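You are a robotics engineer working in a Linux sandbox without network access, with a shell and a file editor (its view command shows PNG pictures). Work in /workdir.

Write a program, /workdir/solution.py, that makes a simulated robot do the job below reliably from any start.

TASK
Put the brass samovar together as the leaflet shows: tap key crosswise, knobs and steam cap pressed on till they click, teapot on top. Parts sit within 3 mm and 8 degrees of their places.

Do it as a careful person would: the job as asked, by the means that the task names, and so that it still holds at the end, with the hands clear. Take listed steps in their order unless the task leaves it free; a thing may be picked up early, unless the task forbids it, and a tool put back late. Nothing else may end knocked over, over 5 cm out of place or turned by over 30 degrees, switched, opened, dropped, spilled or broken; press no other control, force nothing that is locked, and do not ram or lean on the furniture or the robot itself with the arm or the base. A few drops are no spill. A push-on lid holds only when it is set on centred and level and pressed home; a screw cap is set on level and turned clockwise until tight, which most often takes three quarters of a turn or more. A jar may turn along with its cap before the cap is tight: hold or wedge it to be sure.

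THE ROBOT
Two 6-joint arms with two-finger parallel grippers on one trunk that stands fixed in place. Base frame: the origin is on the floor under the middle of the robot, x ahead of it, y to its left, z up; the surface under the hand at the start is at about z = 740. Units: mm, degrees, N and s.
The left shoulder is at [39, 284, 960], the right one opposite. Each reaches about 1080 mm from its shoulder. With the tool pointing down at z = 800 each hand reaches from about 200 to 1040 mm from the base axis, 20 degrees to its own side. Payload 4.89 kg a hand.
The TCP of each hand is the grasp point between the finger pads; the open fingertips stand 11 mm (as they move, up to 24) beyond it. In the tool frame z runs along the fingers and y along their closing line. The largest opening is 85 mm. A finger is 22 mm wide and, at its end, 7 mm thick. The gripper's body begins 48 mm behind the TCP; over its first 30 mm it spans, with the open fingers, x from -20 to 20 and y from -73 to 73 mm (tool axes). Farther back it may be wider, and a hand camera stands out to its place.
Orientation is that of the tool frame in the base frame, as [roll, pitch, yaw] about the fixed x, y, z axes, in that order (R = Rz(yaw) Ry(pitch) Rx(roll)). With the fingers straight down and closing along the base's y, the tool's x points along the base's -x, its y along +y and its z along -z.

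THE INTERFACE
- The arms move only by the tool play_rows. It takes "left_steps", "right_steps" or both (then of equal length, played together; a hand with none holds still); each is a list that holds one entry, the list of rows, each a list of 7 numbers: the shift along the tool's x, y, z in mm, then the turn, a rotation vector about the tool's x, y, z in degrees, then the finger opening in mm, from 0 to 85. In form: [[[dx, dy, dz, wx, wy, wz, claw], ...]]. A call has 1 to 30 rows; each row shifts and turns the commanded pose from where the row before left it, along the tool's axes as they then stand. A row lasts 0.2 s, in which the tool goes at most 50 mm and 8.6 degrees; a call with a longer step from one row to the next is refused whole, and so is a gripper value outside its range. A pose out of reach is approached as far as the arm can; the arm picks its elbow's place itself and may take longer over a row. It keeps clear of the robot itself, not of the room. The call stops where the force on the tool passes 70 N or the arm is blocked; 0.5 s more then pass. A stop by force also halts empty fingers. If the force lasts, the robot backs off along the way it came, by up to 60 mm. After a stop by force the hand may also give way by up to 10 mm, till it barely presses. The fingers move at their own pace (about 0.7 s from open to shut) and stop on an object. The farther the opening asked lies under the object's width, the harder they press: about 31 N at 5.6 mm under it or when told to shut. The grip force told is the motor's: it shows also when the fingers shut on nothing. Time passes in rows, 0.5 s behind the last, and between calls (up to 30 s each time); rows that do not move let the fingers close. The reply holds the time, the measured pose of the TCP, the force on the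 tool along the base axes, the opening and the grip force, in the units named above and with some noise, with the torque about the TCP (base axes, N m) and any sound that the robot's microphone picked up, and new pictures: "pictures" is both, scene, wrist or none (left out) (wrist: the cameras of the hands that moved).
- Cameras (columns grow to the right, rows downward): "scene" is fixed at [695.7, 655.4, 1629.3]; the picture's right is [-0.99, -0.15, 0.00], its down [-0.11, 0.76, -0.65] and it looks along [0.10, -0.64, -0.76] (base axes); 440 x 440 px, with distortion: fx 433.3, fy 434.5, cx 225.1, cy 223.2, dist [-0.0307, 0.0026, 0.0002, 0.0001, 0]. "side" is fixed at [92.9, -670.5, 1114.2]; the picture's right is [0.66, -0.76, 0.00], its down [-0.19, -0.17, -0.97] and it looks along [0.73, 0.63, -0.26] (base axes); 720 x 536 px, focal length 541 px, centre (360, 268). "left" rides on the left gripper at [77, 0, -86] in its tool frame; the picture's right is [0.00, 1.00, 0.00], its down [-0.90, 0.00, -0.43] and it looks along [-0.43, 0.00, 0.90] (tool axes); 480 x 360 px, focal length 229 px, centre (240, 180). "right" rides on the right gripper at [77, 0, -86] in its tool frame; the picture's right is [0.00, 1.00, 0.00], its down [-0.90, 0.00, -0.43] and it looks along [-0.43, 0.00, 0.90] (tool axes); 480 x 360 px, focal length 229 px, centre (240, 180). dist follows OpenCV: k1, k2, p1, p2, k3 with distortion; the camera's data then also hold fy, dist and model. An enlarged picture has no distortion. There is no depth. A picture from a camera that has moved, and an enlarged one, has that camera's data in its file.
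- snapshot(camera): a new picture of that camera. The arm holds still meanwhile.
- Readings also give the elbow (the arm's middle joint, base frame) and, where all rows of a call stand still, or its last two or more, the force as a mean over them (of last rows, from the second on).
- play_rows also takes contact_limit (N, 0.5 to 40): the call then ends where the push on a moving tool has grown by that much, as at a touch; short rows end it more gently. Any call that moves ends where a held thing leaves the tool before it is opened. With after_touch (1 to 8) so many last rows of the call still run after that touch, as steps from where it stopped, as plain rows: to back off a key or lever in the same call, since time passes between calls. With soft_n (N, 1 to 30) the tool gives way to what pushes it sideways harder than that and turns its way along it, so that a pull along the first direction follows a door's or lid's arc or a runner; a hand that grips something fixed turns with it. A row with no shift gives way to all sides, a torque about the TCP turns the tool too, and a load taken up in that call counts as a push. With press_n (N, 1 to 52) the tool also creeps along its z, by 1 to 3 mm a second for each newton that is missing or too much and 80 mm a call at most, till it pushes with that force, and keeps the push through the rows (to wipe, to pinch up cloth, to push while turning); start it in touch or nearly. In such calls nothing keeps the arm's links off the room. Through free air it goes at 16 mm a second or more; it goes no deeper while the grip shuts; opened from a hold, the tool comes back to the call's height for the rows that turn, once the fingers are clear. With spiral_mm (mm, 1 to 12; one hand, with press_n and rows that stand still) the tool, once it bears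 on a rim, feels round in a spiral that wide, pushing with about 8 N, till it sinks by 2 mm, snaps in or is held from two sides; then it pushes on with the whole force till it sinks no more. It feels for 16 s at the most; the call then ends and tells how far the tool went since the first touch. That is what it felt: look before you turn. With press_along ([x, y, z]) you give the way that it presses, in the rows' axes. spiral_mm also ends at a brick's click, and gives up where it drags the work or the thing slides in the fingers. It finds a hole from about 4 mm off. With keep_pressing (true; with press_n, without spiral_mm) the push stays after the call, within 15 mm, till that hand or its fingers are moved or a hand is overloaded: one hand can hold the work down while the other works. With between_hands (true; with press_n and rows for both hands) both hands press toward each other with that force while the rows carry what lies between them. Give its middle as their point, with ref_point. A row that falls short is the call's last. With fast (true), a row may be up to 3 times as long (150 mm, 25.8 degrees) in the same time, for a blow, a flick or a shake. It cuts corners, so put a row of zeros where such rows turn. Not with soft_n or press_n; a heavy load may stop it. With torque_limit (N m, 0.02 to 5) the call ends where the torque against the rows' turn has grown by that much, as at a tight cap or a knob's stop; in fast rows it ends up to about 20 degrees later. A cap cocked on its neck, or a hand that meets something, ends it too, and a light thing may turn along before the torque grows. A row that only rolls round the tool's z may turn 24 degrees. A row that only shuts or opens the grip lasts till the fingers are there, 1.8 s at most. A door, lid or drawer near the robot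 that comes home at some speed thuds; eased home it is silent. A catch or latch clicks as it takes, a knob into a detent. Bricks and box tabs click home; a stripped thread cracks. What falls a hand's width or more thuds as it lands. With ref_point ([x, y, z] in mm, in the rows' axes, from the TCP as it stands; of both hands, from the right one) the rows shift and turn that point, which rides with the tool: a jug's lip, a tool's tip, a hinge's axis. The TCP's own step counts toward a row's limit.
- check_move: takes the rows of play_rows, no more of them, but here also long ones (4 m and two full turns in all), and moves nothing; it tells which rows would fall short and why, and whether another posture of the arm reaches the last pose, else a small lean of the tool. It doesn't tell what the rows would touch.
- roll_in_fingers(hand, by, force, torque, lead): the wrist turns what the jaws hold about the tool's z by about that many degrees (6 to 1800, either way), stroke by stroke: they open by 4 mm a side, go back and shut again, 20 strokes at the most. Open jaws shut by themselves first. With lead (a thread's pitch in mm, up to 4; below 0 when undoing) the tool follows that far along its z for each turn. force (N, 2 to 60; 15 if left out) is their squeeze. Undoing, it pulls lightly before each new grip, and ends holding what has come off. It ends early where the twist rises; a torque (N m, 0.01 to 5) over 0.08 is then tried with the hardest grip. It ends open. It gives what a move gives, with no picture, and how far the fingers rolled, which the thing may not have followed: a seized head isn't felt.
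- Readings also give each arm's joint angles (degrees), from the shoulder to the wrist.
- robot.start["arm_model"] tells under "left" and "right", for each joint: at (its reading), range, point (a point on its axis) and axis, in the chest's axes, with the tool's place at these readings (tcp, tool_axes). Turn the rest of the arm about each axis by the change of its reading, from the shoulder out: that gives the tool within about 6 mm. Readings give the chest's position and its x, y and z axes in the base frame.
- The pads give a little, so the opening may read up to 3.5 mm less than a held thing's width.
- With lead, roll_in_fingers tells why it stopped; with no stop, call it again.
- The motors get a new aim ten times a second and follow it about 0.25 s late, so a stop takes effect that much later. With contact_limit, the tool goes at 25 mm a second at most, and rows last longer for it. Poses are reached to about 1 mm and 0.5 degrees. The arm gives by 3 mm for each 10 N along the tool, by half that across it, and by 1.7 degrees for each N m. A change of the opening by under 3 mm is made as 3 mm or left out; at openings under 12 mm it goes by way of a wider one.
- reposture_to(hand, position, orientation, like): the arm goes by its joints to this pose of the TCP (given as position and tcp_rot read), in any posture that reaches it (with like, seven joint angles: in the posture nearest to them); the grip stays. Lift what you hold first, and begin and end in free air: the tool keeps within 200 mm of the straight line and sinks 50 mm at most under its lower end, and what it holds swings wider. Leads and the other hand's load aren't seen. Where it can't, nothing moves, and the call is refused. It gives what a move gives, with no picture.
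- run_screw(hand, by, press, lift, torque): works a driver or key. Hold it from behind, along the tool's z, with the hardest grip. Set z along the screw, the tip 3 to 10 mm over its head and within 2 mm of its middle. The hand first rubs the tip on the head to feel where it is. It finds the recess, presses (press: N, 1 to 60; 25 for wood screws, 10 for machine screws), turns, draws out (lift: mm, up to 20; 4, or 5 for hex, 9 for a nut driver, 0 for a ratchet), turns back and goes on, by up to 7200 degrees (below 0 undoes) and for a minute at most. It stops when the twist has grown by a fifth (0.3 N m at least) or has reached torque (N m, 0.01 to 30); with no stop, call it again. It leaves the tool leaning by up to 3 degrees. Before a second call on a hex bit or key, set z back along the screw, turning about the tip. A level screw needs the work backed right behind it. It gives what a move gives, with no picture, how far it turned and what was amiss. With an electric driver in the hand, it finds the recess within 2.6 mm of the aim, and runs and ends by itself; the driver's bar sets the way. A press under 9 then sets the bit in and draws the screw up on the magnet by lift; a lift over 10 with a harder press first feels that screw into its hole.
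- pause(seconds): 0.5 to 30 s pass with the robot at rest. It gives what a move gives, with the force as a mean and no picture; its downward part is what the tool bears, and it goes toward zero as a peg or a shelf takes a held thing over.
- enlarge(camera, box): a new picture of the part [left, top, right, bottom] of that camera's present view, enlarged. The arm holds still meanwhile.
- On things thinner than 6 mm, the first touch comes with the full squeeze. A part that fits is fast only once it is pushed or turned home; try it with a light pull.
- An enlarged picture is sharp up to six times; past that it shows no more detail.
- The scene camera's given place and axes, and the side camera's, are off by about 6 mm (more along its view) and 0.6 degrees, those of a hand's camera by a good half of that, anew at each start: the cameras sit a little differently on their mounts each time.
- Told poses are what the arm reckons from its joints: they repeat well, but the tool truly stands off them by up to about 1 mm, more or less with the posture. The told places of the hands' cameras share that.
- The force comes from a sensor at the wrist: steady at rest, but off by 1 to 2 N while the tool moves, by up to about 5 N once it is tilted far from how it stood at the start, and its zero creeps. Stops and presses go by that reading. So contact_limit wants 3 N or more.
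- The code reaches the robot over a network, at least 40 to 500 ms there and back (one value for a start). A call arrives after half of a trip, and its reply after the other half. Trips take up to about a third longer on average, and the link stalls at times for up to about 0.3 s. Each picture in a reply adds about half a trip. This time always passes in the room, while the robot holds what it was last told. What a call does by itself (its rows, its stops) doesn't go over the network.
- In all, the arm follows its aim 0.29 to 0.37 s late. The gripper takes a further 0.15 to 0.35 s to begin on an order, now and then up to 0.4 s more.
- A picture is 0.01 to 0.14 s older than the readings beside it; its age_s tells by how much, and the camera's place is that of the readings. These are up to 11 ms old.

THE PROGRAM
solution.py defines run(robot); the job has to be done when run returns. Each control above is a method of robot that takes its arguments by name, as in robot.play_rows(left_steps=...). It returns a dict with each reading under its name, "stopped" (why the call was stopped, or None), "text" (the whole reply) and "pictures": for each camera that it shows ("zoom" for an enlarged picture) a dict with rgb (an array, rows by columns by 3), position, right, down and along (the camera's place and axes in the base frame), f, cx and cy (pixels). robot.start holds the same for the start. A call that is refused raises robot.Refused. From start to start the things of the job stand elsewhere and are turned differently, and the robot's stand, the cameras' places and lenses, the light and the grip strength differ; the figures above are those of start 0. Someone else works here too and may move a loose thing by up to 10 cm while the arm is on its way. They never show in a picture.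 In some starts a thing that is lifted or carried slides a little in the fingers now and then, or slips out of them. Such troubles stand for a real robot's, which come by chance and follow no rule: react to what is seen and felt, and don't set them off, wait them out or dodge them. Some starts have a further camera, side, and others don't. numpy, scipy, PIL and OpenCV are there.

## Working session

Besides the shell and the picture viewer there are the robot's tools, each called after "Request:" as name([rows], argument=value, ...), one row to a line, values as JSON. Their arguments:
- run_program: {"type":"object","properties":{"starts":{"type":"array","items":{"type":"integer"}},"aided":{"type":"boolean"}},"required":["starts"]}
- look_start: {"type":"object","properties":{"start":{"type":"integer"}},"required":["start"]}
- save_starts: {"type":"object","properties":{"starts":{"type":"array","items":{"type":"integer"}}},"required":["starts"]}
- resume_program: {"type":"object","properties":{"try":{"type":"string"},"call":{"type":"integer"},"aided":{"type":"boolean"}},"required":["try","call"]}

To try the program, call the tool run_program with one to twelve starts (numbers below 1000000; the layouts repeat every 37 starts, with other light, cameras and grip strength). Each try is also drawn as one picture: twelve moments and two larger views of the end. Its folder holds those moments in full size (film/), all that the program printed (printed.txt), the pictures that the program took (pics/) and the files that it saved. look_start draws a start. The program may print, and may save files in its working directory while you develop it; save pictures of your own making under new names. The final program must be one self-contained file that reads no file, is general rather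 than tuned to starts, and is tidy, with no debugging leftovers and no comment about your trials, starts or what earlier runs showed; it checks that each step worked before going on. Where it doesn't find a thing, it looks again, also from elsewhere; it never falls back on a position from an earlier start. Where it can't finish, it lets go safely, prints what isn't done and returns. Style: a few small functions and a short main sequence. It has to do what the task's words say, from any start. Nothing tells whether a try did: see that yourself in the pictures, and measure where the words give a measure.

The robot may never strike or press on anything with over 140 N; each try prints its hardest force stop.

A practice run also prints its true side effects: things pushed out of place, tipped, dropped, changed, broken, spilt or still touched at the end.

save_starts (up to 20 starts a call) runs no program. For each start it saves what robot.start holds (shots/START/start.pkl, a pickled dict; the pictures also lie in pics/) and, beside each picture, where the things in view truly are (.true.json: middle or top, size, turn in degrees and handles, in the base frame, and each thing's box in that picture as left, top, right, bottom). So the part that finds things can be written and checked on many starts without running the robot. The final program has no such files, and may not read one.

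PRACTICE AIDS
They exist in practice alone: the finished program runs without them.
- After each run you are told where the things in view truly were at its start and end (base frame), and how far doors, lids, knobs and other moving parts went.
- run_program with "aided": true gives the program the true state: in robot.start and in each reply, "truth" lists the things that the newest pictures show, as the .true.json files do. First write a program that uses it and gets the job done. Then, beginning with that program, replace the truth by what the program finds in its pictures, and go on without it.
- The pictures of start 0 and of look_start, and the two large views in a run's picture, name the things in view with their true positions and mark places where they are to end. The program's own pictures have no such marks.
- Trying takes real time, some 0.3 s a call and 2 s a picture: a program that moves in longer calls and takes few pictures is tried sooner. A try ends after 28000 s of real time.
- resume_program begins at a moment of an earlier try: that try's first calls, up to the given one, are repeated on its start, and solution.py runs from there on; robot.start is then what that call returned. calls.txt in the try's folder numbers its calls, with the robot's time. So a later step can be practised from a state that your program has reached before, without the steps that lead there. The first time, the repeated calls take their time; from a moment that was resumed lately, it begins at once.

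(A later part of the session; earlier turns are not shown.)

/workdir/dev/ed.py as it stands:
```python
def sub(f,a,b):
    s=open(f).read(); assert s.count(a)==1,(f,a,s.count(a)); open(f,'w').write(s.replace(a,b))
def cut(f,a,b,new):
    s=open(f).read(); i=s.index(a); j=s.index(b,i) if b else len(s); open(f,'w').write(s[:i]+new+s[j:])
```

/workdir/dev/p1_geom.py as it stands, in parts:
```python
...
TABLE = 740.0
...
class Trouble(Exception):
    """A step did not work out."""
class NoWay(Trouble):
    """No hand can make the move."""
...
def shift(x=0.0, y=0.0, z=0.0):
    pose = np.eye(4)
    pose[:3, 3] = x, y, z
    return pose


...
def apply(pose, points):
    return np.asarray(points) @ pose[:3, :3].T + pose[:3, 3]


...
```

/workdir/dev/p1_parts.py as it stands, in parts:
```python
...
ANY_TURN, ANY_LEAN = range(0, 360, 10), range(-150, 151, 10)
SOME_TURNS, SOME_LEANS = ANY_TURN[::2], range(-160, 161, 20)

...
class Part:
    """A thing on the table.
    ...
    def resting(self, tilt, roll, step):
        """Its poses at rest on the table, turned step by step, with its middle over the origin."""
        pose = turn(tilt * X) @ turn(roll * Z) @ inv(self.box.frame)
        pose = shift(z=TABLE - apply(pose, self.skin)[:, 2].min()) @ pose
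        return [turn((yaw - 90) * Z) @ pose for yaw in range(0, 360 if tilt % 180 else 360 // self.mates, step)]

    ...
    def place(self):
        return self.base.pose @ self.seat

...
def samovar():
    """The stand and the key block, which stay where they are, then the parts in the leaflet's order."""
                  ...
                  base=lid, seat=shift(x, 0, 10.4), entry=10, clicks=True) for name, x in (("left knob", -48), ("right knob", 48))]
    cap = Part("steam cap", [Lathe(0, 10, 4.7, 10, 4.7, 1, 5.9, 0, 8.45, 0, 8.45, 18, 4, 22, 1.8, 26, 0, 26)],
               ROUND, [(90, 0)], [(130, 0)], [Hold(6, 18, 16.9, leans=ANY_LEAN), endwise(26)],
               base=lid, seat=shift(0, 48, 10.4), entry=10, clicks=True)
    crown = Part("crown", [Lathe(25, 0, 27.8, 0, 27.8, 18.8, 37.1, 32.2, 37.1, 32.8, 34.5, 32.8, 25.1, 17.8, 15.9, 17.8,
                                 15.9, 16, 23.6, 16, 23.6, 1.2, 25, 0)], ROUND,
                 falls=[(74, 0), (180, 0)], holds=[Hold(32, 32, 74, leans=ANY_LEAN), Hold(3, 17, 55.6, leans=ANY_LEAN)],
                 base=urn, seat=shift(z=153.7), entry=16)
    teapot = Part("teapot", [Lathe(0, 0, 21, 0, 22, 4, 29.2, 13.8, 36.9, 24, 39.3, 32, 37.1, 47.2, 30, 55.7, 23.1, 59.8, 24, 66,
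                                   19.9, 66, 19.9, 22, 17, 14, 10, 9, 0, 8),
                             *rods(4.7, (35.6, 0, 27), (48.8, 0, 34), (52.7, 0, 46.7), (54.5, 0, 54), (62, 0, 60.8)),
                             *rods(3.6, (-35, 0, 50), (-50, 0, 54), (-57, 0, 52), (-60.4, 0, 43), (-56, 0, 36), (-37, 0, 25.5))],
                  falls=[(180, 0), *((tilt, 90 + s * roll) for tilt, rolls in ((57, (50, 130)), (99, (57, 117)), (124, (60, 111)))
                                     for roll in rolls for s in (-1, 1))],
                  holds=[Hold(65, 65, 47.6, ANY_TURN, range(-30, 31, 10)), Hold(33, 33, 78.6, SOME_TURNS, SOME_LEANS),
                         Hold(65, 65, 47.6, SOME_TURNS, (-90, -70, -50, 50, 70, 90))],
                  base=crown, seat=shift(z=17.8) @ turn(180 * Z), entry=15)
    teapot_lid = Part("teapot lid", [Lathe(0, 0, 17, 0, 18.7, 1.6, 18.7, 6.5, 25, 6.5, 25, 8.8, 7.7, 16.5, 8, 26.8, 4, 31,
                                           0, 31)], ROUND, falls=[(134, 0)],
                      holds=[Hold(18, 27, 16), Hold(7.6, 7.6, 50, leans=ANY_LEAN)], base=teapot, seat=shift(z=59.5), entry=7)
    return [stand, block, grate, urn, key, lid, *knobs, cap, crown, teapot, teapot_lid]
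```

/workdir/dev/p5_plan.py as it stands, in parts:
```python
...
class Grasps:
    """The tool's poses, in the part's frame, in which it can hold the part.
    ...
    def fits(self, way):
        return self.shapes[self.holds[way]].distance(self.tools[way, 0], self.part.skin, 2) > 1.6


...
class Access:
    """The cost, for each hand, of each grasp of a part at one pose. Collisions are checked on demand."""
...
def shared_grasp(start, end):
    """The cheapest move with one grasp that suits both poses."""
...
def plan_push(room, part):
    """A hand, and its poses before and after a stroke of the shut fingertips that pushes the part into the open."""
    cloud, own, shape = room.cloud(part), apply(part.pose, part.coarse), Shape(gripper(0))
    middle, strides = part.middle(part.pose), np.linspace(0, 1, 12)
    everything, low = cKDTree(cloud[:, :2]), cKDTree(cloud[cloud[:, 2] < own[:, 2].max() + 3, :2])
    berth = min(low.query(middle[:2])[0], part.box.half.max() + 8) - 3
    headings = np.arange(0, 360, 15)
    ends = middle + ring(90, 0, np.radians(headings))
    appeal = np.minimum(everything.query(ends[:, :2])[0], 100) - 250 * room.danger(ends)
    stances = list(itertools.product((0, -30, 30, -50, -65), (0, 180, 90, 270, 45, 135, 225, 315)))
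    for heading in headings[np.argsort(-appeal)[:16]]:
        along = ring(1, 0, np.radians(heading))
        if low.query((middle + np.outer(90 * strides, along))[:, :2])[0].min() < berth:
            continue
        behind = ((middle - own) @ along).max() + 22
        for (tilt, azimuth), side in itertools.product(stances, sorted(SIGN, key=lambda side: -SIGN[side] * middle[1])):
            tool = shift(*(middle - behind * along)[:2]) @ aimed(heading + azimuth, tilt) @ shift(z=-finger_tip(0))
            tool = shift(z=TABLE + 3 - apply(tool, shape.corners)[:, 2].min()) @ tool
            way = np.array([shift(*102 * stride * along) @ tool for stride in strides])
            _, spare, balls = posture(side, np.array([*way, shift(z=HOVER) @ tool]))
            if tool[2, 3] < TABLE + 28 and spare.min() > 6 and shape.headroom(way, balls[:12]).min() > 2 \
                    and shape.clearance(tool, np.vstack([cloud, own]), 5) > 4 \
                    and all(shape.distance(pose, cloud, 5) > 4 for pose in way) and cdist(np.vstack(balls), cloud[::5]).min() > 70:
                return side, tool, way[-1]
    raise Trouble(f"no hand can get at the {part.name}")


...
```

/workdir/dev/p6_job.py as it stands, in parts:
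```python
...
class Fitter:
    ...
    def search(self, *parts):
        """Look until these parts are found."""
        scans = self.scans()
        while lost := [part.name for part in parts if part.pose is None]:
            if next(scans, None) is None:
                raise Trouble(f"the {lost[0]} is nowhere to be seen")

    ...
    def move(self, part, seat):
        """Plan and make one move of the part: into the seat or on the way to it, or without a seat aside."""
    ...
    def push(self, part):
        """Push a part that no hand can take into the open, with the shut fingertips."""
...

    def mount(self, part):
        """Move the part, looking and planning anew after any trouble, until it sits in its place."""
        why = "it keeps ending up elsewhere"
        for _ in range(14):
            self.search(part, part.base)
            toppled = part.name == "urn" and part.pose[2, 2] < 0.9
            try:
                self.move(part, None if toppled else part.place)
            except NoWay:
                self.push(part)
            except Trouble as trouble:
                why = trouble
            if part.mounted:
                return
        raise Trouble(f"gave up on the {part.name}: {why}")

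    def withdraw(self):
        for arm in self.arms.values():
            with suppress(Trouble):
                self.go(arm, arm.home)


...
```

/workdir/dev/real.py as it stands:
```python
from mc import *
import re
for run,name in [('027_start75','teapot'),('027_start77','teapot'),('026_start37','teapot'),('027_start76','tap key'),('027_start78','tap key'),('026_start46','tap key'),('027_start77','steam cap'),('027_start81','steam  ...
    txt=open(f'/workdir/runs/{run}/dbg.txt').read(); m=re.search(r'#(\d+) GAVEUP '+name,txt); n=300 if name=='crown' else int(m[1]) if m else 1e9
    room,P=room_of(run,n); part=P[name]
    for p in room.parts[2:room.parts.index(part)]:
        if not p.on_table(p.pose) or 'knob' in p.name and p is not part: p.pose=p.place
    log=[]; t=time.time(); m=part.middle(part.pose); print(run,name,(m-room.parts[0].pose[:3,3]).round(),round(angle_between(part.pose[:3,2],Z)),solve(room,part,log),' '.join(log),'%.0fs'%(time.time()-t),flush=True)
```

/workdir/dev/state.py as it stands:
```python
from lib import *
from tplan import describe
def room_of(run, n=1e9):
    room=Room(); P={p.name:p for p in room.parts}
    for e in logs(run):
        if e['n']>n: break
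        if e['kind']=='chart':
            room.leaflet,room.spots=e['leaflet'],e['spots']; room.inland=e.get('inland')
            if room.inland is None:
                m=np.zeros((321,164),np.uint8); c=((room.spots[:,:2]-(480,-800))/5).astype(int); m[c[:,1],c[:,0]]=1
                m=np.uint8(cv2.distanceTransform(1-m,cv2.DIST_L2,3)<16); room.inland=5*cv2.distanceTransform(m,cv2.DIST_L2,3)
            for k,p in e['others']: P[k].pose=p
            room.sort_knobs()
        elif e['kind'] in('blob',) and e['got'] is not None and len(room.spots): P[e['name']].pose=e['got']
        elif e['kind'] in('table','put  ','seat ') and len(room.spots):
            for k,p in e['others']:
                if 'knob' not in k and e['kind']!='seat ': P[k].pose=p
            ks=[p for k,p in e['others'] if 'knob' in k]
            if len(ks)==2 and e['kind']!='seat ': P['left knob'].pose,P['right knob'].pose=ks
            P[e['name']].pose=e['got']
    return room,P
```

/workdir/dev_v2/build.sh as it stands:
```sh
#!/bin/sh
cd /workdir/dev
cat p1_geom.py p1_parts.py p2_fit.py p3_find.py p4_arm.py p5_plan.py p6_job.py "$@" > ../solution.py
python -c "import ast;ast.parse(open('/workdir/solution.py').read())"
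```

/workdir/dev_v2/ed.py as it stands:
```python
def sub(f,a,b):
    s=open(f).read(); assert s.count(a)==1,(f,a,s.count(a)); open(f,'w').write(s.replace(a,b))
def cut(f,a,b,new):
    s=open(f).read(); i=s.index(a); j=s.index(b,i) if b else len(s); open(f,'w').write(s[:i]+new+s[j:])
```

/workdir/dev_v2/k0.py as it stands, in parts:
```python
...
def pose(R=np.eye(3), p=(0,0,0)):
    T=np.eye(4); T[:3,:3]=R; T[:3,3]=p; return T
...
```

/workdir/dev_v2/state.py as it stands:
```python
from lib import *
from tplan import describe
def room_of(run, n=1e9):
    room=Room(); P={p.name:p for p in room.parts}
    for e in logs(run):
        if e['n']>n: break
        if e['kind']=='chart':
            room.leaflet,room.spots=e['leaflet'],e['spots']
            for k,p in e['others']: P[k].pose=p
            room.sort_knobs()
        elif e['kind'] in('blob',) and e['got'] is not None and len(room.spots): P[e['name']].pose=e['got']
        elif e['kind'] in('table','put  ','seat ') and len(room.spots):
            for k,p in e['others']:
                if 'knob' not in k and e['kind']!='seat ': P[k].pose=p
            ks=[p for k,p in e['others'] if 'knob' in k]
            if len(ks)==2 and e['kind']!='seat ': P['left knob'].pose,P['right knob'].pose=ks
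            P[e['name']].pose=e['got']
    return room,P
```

```bash
cat /tmp/r0.txt /tmp/r1.txt; top -bn1 | head -12
```

```text
027_start75 teapot [  10. -173.   38.] 59 True push180/50 r48>seat 21s
026_start37 teapot [ -27. -220.   35.] 60 True push-90/0 r48>0 r48>seat 31s
027_start78 tap key [-171.  183.    7.] 101 True push0/0 r35>seat 0s
027_start77 steam cap [68. 17.  8.] 90 False NOPUSH 0s
027_start79 left knob [-125.   14.   11.] 78 True push90/50 l22>seat 0s
027_start76 right knob [ -46. -210.   16.] 180 True r15>90 r22>seat 5s
027_start78 crown [-92.  12.  31.] 73 True push105/65 r74>seat 0s
027_start77 teapot [-139. -362.   40.] 124 False push0/0 push75/0 push-75/50 push105/50 push-75/50 push105/50 push-75/50 push105/50 566s
027_start76 tap key [-130.  324.    8.] 101 True push75/50 l35>seat 0s
026_start46 tap key [  -3. -217.    7.] 101 True r10>101 r35>seat 1s
027_start81 steam cap [128.  30.   9.] 90 False NOPUSH 13s
top - 04:18:06 up  7:56,  0 users,  load average: 1.00, 0.97, 1.00
Tasks: 83 total, 2 running, 81 sleep, 0 d-sleep, 0 stopped, 0 zombie
%Cpu(s): 50.0 us,  0.0 sy,  0.0 ni, 50.0 id,  0.0 wa,  0.0 hi,  0.0 si,  0.0 st 
MiB Mem :   3984.7 total,   3068.3 free,    533.1 used,    618.6 buff/cache     
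MiB Swap:      0.0 total,      0.0 free,      0.0 used.   3451.6 avail Mem 

  PID USER      PR  NI    VIRT    RES    SHR S  %CPU  %MEM     TIME+ COMMAND
 7395 agent     20   0  515108 212104  48172 R  99.2   5.2   9:44.52 python3.13
    1 root      10 -10   66656  14248  10136 S   0.0   0.3   1:22.15 process_a+
    2 root      20   0       0      0      0 S   0.0   0.0   0:00.01 kthreadd
    3 root      20   0       0      0      0 S   0.0   0.0   0:00.00 pool_work+
    4 root       0 -20       0      0      0 I   0.0   0.0   0:00.00 kworker/R+
```

```bash
kill -- -7390; cd /workdir/dev; export OMP_NUM_THREADS=1; cat > /tmp/t.py <<'EOF'
from mc import *
part=samovar()[10]
g=Grasps(part); cloud=np.array([[3000.,0,0]])
atts=[(0,0)]+list(part.falls)
A=[[Access(g,shift(750,-250)@p,cloud) for p in part.resting(*att,90)] for att in atts]
for att,a in zip(atts,A):
    row=[]
    for b in A:
        m=min((shared_grasp(a[0],y) for y in b),key=lambda m:m.cost)
        row.append('%4.0f/%s'%(m.cost,g.holds[m.way]) if np.isfinite(m.cost) else '   -  ')
    print('%-11s'%str(att),' '.join(row),flush=True)
EOF
PYTHONPATH=.:$PYTHONPATH timeout 500 python /tmp/t.py
```

```text
(0, 0)         3/0    -      5/0    5/0    5/0    5/0   13/2   13/2    -     12/2    -      -      -      -  
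(180, 0)       -      4/1    -      -      -      -      -      -      -      -      7/1    7/1   10/1   10/1
(57, 40)       5/0    -      5/0    -      -      7/0    -      -      -      -      -      -      -      -  
(57, 140)      5/0    -      -      5/0    7/0    -      -      -      -      -      -      -      -      -  
(57, -40)      5/0    -      -      7/0    5/0    -      -      -      -      -      -      -      -      -  
(57, 220)      5/0    -      7/0    -      -      5/0    -      -      -      -      -      -      -      -  
(99, 33)      12/2    -      -      -      -      -     10/2    -      -      -      -      -      -      -  
(99, 147)     12/2    -      -      -      -      -      -     10/2    -      -      -      -      -      -  
(99, -27)     12/2    -      -      -      -      -      -      -     10/2    -      -      -      -      -  
(99, 207)     13/2    -      -      -      -      -      -      -      -     10/2    -      -      -      -  
(124, 30)      -      7/1    -      -      -      -      -      -      -      -      6/1    -      -      -  
(124, 150)     -      7/1    -      -      -      -      -      -      -      -      -      6/1    -      -  
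(124, -21)     -     10/1    -      -      -      -      -      -      -      -      -     16/1   10/1    -  
(124, 201)     -     10/1    -      -      -      -      -      -      -      -      -      -      -     10/1bash: kill: (-7390) - No such process
```

```bash
cd /workdir/dev; export OMP_NUM_THREADS=1; cat /tmp/r0.txt /tmp/r1.txt | tail -3; sed -i 's/SOME_TURNS, SOME_LEANS = ANY_TURN\[::2\]/SOME_TURNS, SOME_LEANS = ANY_TURN[::3]/' p1_parts.py; PYTHONPATH=.:$PYTHONPATH timeout 500 python /tmp/t.py
```

```text
027_start81 steam cap [128.  30.   9.] 90 False NOPUSH 13s
027_start75 right knob [ -18. -125.   16.] 180 True r15>90 r22>seat 4s
027_start79 right knob [-111. -184.   16.] 180 True r15>90 r22>seat 5s
(0, 0)         3/0    -      5/0    5/0    5/0    5/0   13/2   13/2    -     12/2    -      -      -      -  
(180, 0)       -      4/1    -      -      -      -      -      -      -      -      7/1    7/1   10/1   10/1
(57, 40)       5/0    -      5/0    -      -      7/0    -      -      -      -      -      -      -      -  
(57, 140)      5/0    -      -      5/0    7/0    -      -      -      -      -      -      -      -      -  
(57, -40)      5/0    -      -      7/0    5/0    -      -      -      -      -      -      -      -      -  
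(57, 220)      5/0    -      7/0    -      -      5/0    -      -      -      -      -      -      -      -  
(99, 33)      12/2    -      -      -      -      -     10/2    -      -      -      -      -      -      -  
(99, 147)     12/2    -      -      -      -      -      -     10/2    -      -      -      -      -      -  
(99, -27)     12/2    -      -      -      -      -      -      -     10/2    -      -      -      -      -  
(99, 207)     13/2    -      -      -      -      -      -      -      -     10/2    -      -      -      -  
(124, 30)      -      7/1    -      -      -      -      -      -      -      -      6/1    -      -      -  
(124, 150)     -      7/1    -      -      -      -      -      -      -      -      -      6/1    -      -  
(124, -21)     -     10/1    -      -      -      -      -      -      -      -      -     16/1   10/1    -  
(124, 201)     -     10/1    -      -      -      -      -      -      -      -      -      -      -     10/1
```

```bash
cd /workdir/dev; export OMP_NUM_THREADS=1; cat > /tmp/t2.py <<'EOF'
from mc import *
part=samovar()[10]
g=Grasps(part); cloud=np.array([[3000.,0,0]]); H=np.array(g.holds); W=np.nonzero(H==1)[0]
print(part.holds[1])
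n=len(g.TOUCHES); T=list(part.holds[1].turns); Ls=list(part.holds[1].leans)
F=np.array([g.fits(w) for w in W]).reshape(len(Ls),len(T),n)
print('fits'); print('     ',*['%3d'%t for t in T])
for l,r in zip(Ls,F.sum(2)): print('%5d'%l,*['%3d'%k for k in r])
for att in (99,147),(124,150),(57,140):
    a=Access(g,shift(750,-250)@part.resting(*att,360)[0],cloud)
    c=np.isfinite(a.costs[:,W,0]).any(0).reshape(F.shape)
    print(att,[(Ls[i],T[j],int((c&F)[i,j].sum()),int(c[i,j].sum())) for i,j in zip(*np.nonzero(c.any(2)))])
EOF
PYTHONPATH=.:$PYTHONPATH timeout 500 python /tmp/t2.py
```

```text
Hold(low=33, high=33, width=78.6, turns=range(0, 360, 30), leans=range(-160, 161, 20), frame=array([[1., 0., 0., 0.],
       [0., 1., 0., 0.],
       [0., 0., 1., 0.],
       [0., 0., 0., 1.]]))
fits
        0  30  60  90 120 150 180 210 240 270 300 330
 -160  12  12   9   0   9  12  12  12   9   0   9  12
 -140  12  12   8   0   4  12  12  12   4   0   8  12
 -120  12  12   2   0   2  12  12  12   2   0   2  12
 -100   9  11   0   0   0   2   0   2   0   0   0  11
  -80   0   0   0   0   0   0   0   0   0   0   0   0
  -60   0   0   0   0   0   0   0   0   0   0   0   0
  -40   8   4   0   0   0  11  11  11   0   0   0   4
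  -20  12  12   2   0   3  12  12  12   3   0   2  12
    0  12  12   9   0   9  12  12  12   9   0   9  12
   20  12  12   3   0   2  12  12  12   2   0   3  12
   40  11  11   0   0   0   4   8   4   0   0   0  11
   60   0   0   0   0   0   0   0   0   0   0   0   0
   80   0   0   0   0   0   0   0   0   0   0   0   0
  100   0   2   0   0   0  11   9  11   0   0   0   2
  120  12  12   2   0   2  12  12  12   2   0   2  12
  140  12  12   4   0   8  12  12  12   8   0   4  12
  160  12  12   9   0   9  12  12  12   9   0   9  12
(99, 147) [(-140, 300, 8, 12), (-120, 300, 2, 12), (-100, 300, 0, 12), (-80, 300, 0, 12), (-60, 300, 0, 12), (-40, 300, 0, 4), (40, 120, 0, 12), (60, 120, 0, 12), (80, 120, 0, 8)]
(124, 150) [(-160, 300, 9, 12), (-140, 300, 8, 12), (-120, 300, 2, 12), (-100, 300, 0, 12), (-80, 300, 0, 12), (60, 120, 0, 6), (80, 120, 0, 12), (100, 120, 0, 12)]
(57, 140) [(-100, 300, 0, 12), (-100, 330, 3, 4), (-80, 300, 0, 12), (-80, 330, 0, 12), (-60, 300, 0, 12), (-60, 330, 0, 12), (-40, 300, 0, 12), (-40, 330, 4, 12), (-20, 300, 2, 12), (-20, 330, 12, 12), (0, 120, 9, 12), (0, 150, 12, 12), (0, 300, 3, 5), (0, 330, 6, 6), (20, 120, 2, 12), (20, 150, 12, 12), (40, 150, 4, 12), (60, 150, 0, 8), (100, 150, 3, 4)]
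```

```bash
cd /workdir/dev; export OMP_NUM_THREADS=1; cat > /tmp/t.py <<'EOF'
from mc import *
part=samovar()[10]
g=Grasps(part); cloud=np.array([[3000.,0,0]])
atts=[(0,0),(180,0),(124,30),(124,-21),(57,40),(99,33),(60,90),(60,-90),(75,90),(75,-90),(90,90),(90,-90),(100,60),(100,-60),(80,60),(80,-60)]
A=[[Access(g,shift(750,-250)@p,cloud) for p in part.resting(*att,45)] for att in atts]
for att,a in zip(atts,A):
    row=[]
    for b in A[:4]:
        m=min((shared_grasp(x,y) for y in b for x in a[::2]),key=lambda m:m.cost)
        row.append('%4.0f/%s'%(m.cost,g.holds[m.way]) if np.isfinite(m.cost) else '   -  ')
    print('%-11s'%str(att),' '.join(row), (apply(a[0].pose,[0,0,33])[2]-TABLE).round(),flush=True)
EOF
PYTHONPATH=.:$PYTHONPATH timeout 500 python /tmp/t.py
```

```text
(0, 0)         3/0    -      -      -   33.0
(180, 0)       -      4/1    7/1   10/1 33.0
(124, 30)      -      7/1    6/1    -   39.0
(124, -21)     -     10/1    -     10/1 39.0
(57, 40)       5/0    -      -      -   36.0
(99, 33)      12/2    -      -      -   39.0
(60, 90)       5/0    9/1    -      -   51.0
(60, -90)      5/0    9/1    -      -   46.0
(75, 90)       6/0    7/1    -      -   59.0
(75, -90)      6/0    7/1    -      -   57.0
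(90, 90)       7/0    6/1    -      -   64.0
(90, -90)      7/0    6/1    -      -   65.0
(100, 60)     10/1    6/1    -      -   57.0
(100, -60)     7/1    6/1    -      -   61.0
(80, 60)       6/0    7/1    -      -   53.0
(80, -60)      6/0    7/1    -      -   52.0
```

```bash
cd /workdir/dev; export OMP_NUM_THREADS=1; python - <<'EOF'
from ed import *
sub('p1_parts.py','''falls=[(180, 0), *((tilt, 90 + s * roll) for tilt, rolls in ((57, (50, 130)), (99, (57, 117)), (124, (60, 111)))
                                     for roll in rolls for s in (-1, 1))],''','''falls=[(180, 0), (60, 90), (60, -90)] + [(tilt, 90 + s * roll) for tilt, rolls in tumbles for roll in rolls for s in (-1, 1)],''')
sub('p1_parts.py','''    teapot = Part(''','''    tumbles = (57, (50, 130)), (99, (57, 117)), (124, (60, 111))
    teapot = Part(''')
EOF
cd /workdir/runs; for d in $(ls -d 0[12]*_start*); do [ -f $d/dbg.txt ] && grep -q SLIP $d/dbg.txt && awk -v d=$d '/PLAN/{p=$0} /look table/{l=$0} /SLIP/{n=split(l,a,"at "); split(p,b," "); print d, b[4],b[5],b[6], "pick t", l+0, a[n], "slip t", $1, $5,$6,$7,$8,$9}' $d/dbg.txt; done | cut -c1-170; cd /workdir/dev; (sed -i 's/^for run,name in \[/for run,name in [("027_start77","teapot")] if sys.argv[1]=="9" else [/' real.py; timeout 400 python real.py 9)
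```

```text
022_start6 right knob right pick t 377 [ 624.3 -144.1  751.1]  slip t 391 [ 750.7 -124.9 920.1] in
022_start6 teapot lid left pick t 691 [721.8 120.5 739.8]  slip t 704 [715.2 116.8 867.1] in row
026_start37 teapot right w pick t 563 [ 949.2 -401.3  741.2]  slip t 581 [ 866.3 -256.6 933.6] in
026_start4 steam cap left pick t 374 [628.8 -36.9 748.4]  slip t 389 [680.9 128.3 891. ] in
026_start46 tap key right pick t 87 [947.8  40.5 739.1]  slip t 102 [ 770.8 -215.6 810.1] in
026_start48 grate left w pick t 84 [1019.3   78.5  740.6]  slip t 98 [919.7 61.8 831.1] in row
027_start75 lid right w pick t 438 [ 856.7 -212.7  740.5]  slip t 450 [ 855.8 -213.9 792.9] in
027_start75 left knob left pick t 524 [893.8 132.2 752.1]  slip t 542 [847.9 157.6 801.3] in row
027_start77 urn left w pick t 163 [860.2 298.7 740.3]  slip t 179 [904.7 340.1 934.5] in row
027_start77 teapot [-139. -362.   40.] 124 True r79>180 r79>60 l48>seat 22s
```

```bash
cd /workdir/dev; python - <<'EOF'
from ed import *
cut('p6_job.py','    def mount(self, part):','    def withdraw','''    def advance(self, part):
        """Bring the part a step nearer to its place."""
        toppled = part.name == "urn" and part.pose[2, 2] < 0.9
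        try:
            self.move(part, None if toppled else part.place)
        except NoWay:
            self.push(part)

    def mount(self, part):
        """Move the part, looking and planning anew after any trouble, until it sits in its place."""
        why = "it keeps ending up elsewhere"
        for _ in range(14):
            self.search(part, part.base)
            try:
                self.advance(part)
            except NoWay:
                raise
            except Trouble as trouble:
                why = trouble
            if part.mounted:
                return
        raise Trouble(f"gave up on the {part.name}: {why}")

''')
sub('p5_plan.py','raise Trouble(f"no hand can get at the {part.name}")','raise NoWay(f"no hand can get at the {part.name}")')
EOF
echo 'DROP_NAMES = ("grate","tap key","left knob","right knob","steam cap","crown","teapot","teapot lid")' > /tmp/names.py; ./build.sh dbg.py /tmp/names.py inject.py
```

```text
(no output)
```

Request:
run_program(starts=[82,83,84,85,86,87,88,92])

```text
start 82: the program ran to its end; ended at 1390 s after 461 calls; force stops 0; side effects: none; picture: runs/028_start82/film.png
truly, at the start (base frame, mm): fire grate middle [690.0, -8.0, 755.0], turned 108.0 degrees; samovar urn middle [900.0, 363.0, 824.0], turned 128.0 degrees; tap key middle [843.0, 179.0, 768.0], turned -124.0 degrees; samovar lid middle [832.0, -113.0, 753.0], turned -139.0 degrees; samovar crown middle [669.0, -230.0, 756.0], turned -89.0 degrees; small teapot middle [857.0, -404.0, 773.0], turned 63.0 degrees; small teapot lid middle [673.0, 446.0, 755.0], turned 36.0 degrees; lid knob middle [654.0, -136.0, 751.0], turned 42.0 degrees; lid knob middle [728.0, -317.0, 751.0], turned 17.0 degrees; steam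 cap middle [705.0, -86.0, 748.0], turned 49.0 degrees; key block middle [655.0, 280.0, 753.0], turned -90.0 degrees; samovar stand middle [820.0, 50.0, 767.0], turned -90.0 degrees
truly, at the end (base frame, mm): fire grate middle [820.0, 50.0, 785.0], turned 100.0 degrees; samovar urn middle [792.0, 50.0, 865.0], turned -90.0 degrees; tap key middle [730.0, 50.0, 848.0], turned 88.0 degrees; samovar lid middle [821.0, 50.0, 918.0], turned -89.0 degrees; samovar crown middle [821.0, 50.0, 951.0], turned -101.0 degrees; small teapot middle [693.0, -187.0, 773.0], turned -54.0 degrees; small teapot lid middle [673.0, 446.0, 755.0], turned 36.0 degrees; lid knob middle [748.0, 53.0, 751.0], turned -45.0 degrees; lid knob middle [793.0, -11.0, 751.0], turned -96.0 degrees; steam cap middle [869.0, 51.0, 928.0], turned -156.0 degrees; key block middle [655.0, 280.0, 753.0], turned -90.0 degrees
GAVEUP left knob no hand can get at the left knob
GAVEUP right knob no hand can get at the right knob
GAVEUP teapot the teapot is nowhere to be seen
Stopped, because the teapot is nowhere to be seen. Not in place: left knob, right knob, teapot, teapot lid.

start 83: the program ran to its end; ended at 1673 s after 521 calls; force stops 0; side effects: none; picture: runs/028_start83/film.png
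truly, at the start (base frame, mm): fire grate middle [597.0, -155.0, 755.0], turned 136.0 degrees; samovar urn middle [842.0, 352.0, 824.0], turned 124.0 degrees; tap key middle [948.0, 41.0, 768.0], turned 145.0 degrees; samovar lid middle [891.0, -162.0, 753.0], turned 121.0 degrees; samovar crown middle [687.0, -372.0, 756.0], turned 132.0 degrees; small teapot middle [854.0, -479.0, 773.0], turned -152.0 degrees; small teapot lid middle [697.0, 136.0, 755.0], turned -65.0 degrees; lid knob middle [897.0, -301.0, 751.0], turned -106.0 degrees; lid knob middle [757.0, -170.0, 751.0], turned 45.0 degrees; steam cap middle [679.0, -93.0, 748.0], turned -43.0 degrees; key block middle [655.0, 230.0, 753.0], turned -90.0 degrees; samovar stand middle [820.0, 0.0, 767.0], turned -90.0 degrees
truly, at the end (base frame, mm): fire grate middle [820.0, 0.0, 785.0], turned 55.0 degrees; samovar urn middle [791.0, 0.0, 865.0], turned -90.0 degrees; tap key middle [729.0, 1.0, 848.0], turned 90.0 degrees; samovar lid middle [819.0, 2.0, 918.0], turned -90.0 degrees; samovar crown middle [820.0, 0.0, 951.0], turned 106.0 degrees; small teapot middle [769.0, -175.0, 774.0], turned -166.0 degrees; small teapot lid middle [693.0, 137.0, 755.0], turned -65.0 degrees; lid knob middle [819.0, -46.0, 931.0], turned 56.0 degrees; lid knob middle [819.0, 50.0, 931.0], turned -69.0 degrees; steam cap middle [867.0, 1.0, 928.0], turned 79.0 degrees
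GAVEUP teapot : the part slipped out of the right hand
Stopped, because gave up on the teapot: the part slipped out of the right hand. Not in place: teapot, teapot lid.

start 84: the program ran to its end; ended at 819 s after 397 calls; force stops 0; side effects: sv knob on the floor; picture: runs/028_start84/film.png
truly, at the start (base frame, mm): fire grate middle [664.0, 61.0, 755.0], turned 35.0 degrees; samovar urn middle [861.0, 295.0, 824.0], turned 73.0 degrees; tap key middle [940.0, -23.0, 768.0], turned 85.0 degrees; samovar lid middle [852.0, -210.0, 753.0], turned -119.0 degrees; samovar crown middle [660.0, -397.0, 756.0], turned -166.0 degrees; small teapot middle [847.0, -407.0, 773.0], turned -150.0 degrees; small teapot lid middle [736.0, 462.0, 755.0], turned 11.0 degrees; lid knob middle [676.0, -224.0, 751.0], turned 105.0 degrees; lid knob middle [694.0, -47.0, 751.0], turned 112.0 degrees; steam cap middle [688.0, -288.0, 748.0], turned 112.0 degrees; key block middle [655.0, 230.0, 753.0], turned -90.0 degrees
truly, at the end (base frame, mm): fire grate middle [821.0, 0.0, 785.0], turned 19.0 degrees; samovar urn middle [793.0, 0.0, 865.0], turned -90.0 degrees; tap key middle [731.0, 0.0, 848.0], turned 90.0 degrees; samovar lid middle [821.0, -1.0, 918.0], turned -90.0 degrees; samovar crown middle [813.0, -87.0, 762.0], turned -46.0 degrees; small teapot middle [847.0, -407.0, 773.0], turned -150.0 degrees; small teapot lid middle [736.0, 462.0, 755.0], turned 11.0 degrees; lid knob middle [821.0, -49.0, 931.0], turned 60.0 degrees; lid knob middle [586.0, 265.0, 11.0], turned -36.0 degrees; steam cap middle [869.0, -1.0, 928.0], turned -28.0 degrees
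GAVEUP left knob the left knob is nowhere to be seen
GAVEUP crown the crown is nowhere to be seen
Stopped, because the crown is nowhere to be seen. Not in place: left knob, crown, teapot, teapot lid.

start 85: the program ran to its end; ended at 1088 s after 426 calls; force stops 0; side effects: none; picture: runs/028_start85/film.png
truly, at the start (base frame, mm): fire grate middle [969.0, 58.0, 755.0], turned 116.0 degrees; samovar urn middle [976.0, 382.0, 824.0], turned -156.0 degrees; tap key middle [626.0, 141.0, 768.0], turned -158.0 degrees; samovar lid middle [852.0, -111.0, 753.0], turned 89.0 degrees; samovar crown middle [686.0, -212.0, 756.0], turned -78.0 degrees; small teapot middle [871.0, -311.0, 773.0], turned 101.0 degrees; small teapot lid middle [709.0, 358.0, 755.0], turned -154.0 degrees; lid knob middle [890.0, 152.0, 751.0], turned -2.0 degrees; lid knob middle [619.0, 21.0, 751.0], turned 82.0 degrees; steam cap middle [682.0, -422.0, 748.0], turned -159.0 degrees; key block middle [655.0, 280.0, 753.0], turned -90.0 degrees
truly, at the end (base frame, mm): fire grate middle [821.0, 49.0, 785.0], turned 22.0 degrees; samovar urn middle [793.0, 50.0, 865.0], turned -90.0 degrees; tap key middle [731.0, 50.0, 848.0], turned 89.0 degrees; samovar lid middle [821.0, 50.0, 918.0], turned -90.0 degrees; samovar crown middle [822.0, 50.0, 951.0], turned -65.0 degrees; small teapot middle [822.0, 50.0, 986.0], turned -90.0 degrees; small teapot lid middle [822.0, 50.0, 1027.0], turned 107.0 degrees; lid knob middle [821.0, 98.0, 931.0], turned -85.0 degrees; lid knob middle [820.0, 2.0, 931.0], turned 1.0 degrees; steam cap middle [869.0, 50.0, 928.0], turned 177.0 degrees; key block middle [655.0, 280.0, 753.0], turned -90.0 degrees

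start 86: the program ran to its end; ended at 1098 s after 390 calls; force stops 0; side effects: none; picture: runs/028_start86/film.png
truly, at the start (base frame, mm): fire grate middle [736.0, 79.0, 755.0], turned 178.0 degrees; samovar urn middle [936.0, 269.0, 824.0], turned -159.0 degrees; tap key middle [846.0, 96.0, 768.0], turned -77.0 degrees; samovar lid middle [966.0, -172.0, 753.0], turned -144.0 degrees; samovar crown middle [811.0, -316.0, 756.0], turned 120.0 degrees; small teapot middle [982.0, -397.0, 773.0], turned -23.0 degrees; small teapot lid middle [749.0, 386.0, 755.0], turned 30.0 degrees; lid knob middle [666.0, -276.0, 751.0], turned 149.0 degrees; lid knob middle [810.0, -214.0, 751.0], turned -67.0 degrees; steam cap middle [814.0, -126.0, 748.0], turned -127.0 degrees; key block middle [705.0, 230.0, 753.0], turned -90.0 degrees; samovar stand middle [870.0, 0.0, 767.0], turned -90.0 degrees
truly, at the end (base frame, mm): fire grate middle [869.0, 1.0, 785.0], turned -153.0 degrees; samovar urn middle [842.0, 0.0, 865.0], turned -90.0 degrees; tap key middle [780.0, 0.0, 848.0], turned -91.0 degrees; samovar lid middle [870.0, -2.0, 918.0], turned -90.0 degrees; samovar crown middle [870.0, 0.0, 951.0], turned 122.0 degrees; small teapot middle [870.0, -1.0, 986.0], turned -90.0 degrees; small teapot lid middle [870.0, 0.0, 1027.0], turned 33.0 degrees; lid knob middle [870.0, -50.0, 931.0], turned 0.0 degrees; lid knob middle [870.0, 46.0, 931.0], turned 108.0 degrees; steam cap middle [918.0, -2.0, 928.0], turned -14.0 degrees

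start 87: the program ran to its end; ended at 1200 s after 403 calls; force stops 0; side effects: none; picture: runs/028_start87/film.png
truly, at the start (base frame, mm): fire grate middle [627.0, 7.0, 755.0], turned 34.0 degrees; samovar urn middle [1014.0, 242.0, 824.0], turned 177.0 degrees; tap key middle [717.0, 48.0, 768.0], turned 131.0 degrees; samovar lid middle [877.0, -143.0, 753.0], turned 179.0 degrees; samovar crown middle [667.0, -371.0, 756.0], turned -17.0 degrees; small teapot middle [879.0, -449.0, 773.0], turned -150.0 degrees; small teapot lid middle [735.0, 184.0, 755.0], turned -150.0 degrees; lid knob middle [757.0, -151.0, 751.0], turned -176.0 degrees; lid knob middle [933.0, -246.0, 751.0], turned 95.0 degrees; steam cap middle [781.0, -93.0, 748.0], turned -142.0 degrees; key block middle [655.0, 230.0, 753.0], turned -90.0 degrees; samovar stand middle [820.0, 0.0, 767.0], turned -90.0 degrees
truly, at the end (base frame, mm): fire grate middle [820.0, 0.0, 785.0], turned 146.0 degrees; samovar urn middle [793.0, -1.0, 865.0], turned -90.0 degrees; tap key middle [731.0, -1.0, 848.0], turned -90.0 degrees; samovar lid middle [822.0, 0.0, 918.0], turned -90.0 degrees; samovar crown middle [923.0, -9.0, 771.0], turned -51.0 degrees; small teapot middle [879.0, -449.0, 773.0], turned -150.0 degrees; small teapot lid middle [735.0, 184.0, 755.0], turned -150.0 degrees; lid knob middle [822.0, 48.0, 931.0], turned -139.0 degrees; lid knob middle [821.0, -48.0, 931.0], turned 13.0 degrees; steam cap middle [870.0, 0.0, 928.0], turned -144.0 degrees
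GAVEUP crown no hand can get at the crown
Stopped, because no hand can get at the crown. Not in place: crown, teapot, teapot lid.

start 88: the program ran to its end; ended at 748 s after 314 calls; force stops 0; side effects: none; picture: runs/028_start88/film.png
truly, at the start (base frame, mm): fire grate middle [979.0, 143.0, 755.0], turned 100.0 degrees; samovar urn middle [879.0, 377.0, 824.0], turned 86.0 degrees; tap key middle [694.0, 35.0, 768.0], turned 55.0 degrees; samovar lid middle [851.0, -138.0, 753.0], turned 11.0 degrees; samovar crown middle [662.0, -281.0, 756.0], turned 180.0 degrees; small teapot middle [799.0, -322.0, 773.0], turned 20.0 degrees; small teapot lid middle [721.0, 149.0, 755.0], turned 178.0 degrees; lid knob middle [703.0, 84.0, 751.0], turned -165.0 degrees; lid knob middle [645.0, -30.0, 751.0], turned -99.0 degrees; steam cap middle [660.0, -127.0, 748.0], turned 38.0 degrees; key block middle [655.0, 280.0, 753.0], turned -90.0 degrees; samovar stand middle [820.0, 50.0, 767.0], turned -90.0 degrees
truly, at the end (base frame, mm): fire grate middle [820.0, 50.0, 785.0], turned 91.0 degrees; samovar urn middle [791.0, 49.0, 865.0], turned -90.0 degrees; tap key middle [739.0, -120.0, 768.0], turned -150.0 degrees; samovar lid middle [851.0, -138.0, 753.0], turned 11.0 degrees; samovar crown middle [662.0, -281.0, 756.0], turned 180.0 degrees; small teapot middle [799.0, -322.0, 773.0], turned 20.0 degrees; small teapot lid middle [721.0, 149.0, 755.0], turned 178.0 degrees; lid knob middle [659.0, 117.0, 751.0], turned -120.0 degrees; lid knob middle [645.0, -30.0, 751.0], turned -99.0 degrees; steam cap middle [660.0, -127.0, 748.0], turned 38.0 degrees; key block middle [655.0, 280.0, 753.0], turned -90.0 degrees
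GAVEUP urn p on the urn: the urn does not sit right
Stopped, because gave up on the urn: the urn does not sit right. Not in place: urn, tap key, lid, left knob, right knob, steam cap, crown, teapot, teapot lid.

start 92: the program ran to its end; ended at 1242 s after 482 calls; force stops 0; side effects: none; picture: runs/028_start92/film.png
truly, at the start (base frame, mm): fire grate middle [642.0, 97.0, 755.0], turned 36.0 degrees; samovar urn middle [890.0, 315.0, 824.0], turned 66.0 degrees; tap key middle [790.0, 146.0, 768.0], turned 73.0 degrees; samovar lid middle [845.0, -171.0, 753.0], turned -72.0 degrees; samovar crown middle [778.0, -352.0, 756.0], turned -15.0 degrees; small teapot middle [840.0, -493.0, 773.0], turned -166.0 degrees; small teapot lid middle [710.0, 435.0, 755.0], turned 140.0 degrees; lid knob middle [726.0, -153.0, 751.0], turned 72.0 degrees; lid knob middle [935.0, -299.0, 751.0], turned -150.0 degrees; steam cap middle [987.0, -263.0, 748.0], turned 88.0 degrees; key block middle [655.0, 230.0, 753.0], turned -90.0 degrees; samovar stand middle [820.0, 0.0, 767.0], turned -90.0 degrees
truly, at the end (base frame, mm): fire grate middle [821.0, 0.0, 785.0], turned 35.0 degrees; samovar urn middle [792.0, 0.0, 865.0], turned -90.0 degrees; tap key middle [730.0, 0.0, 848.0], turned -90.0 degrees; samovar lid middle [819.0, -1.0, 918.0], turned -90.0 degrees; samovar crown middle [820.0, 0.0, 951.0], turned -52.0 degrees; small teapot middle [822.0, 1.0, 986.0], turned -91.0 degrees; small teapot lid middle [821.0, 0.0, 1027.0], turned 32.0 degrees; lid knob middle [819.0, 47.0, 931.0], turned -16.0 degrees; lid knob middle [819.0, -49.0, 931.0], turned 82.0 degrees; steam cap middle [867.0, -1.0, 928.0], turned 85.0 degrees
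```

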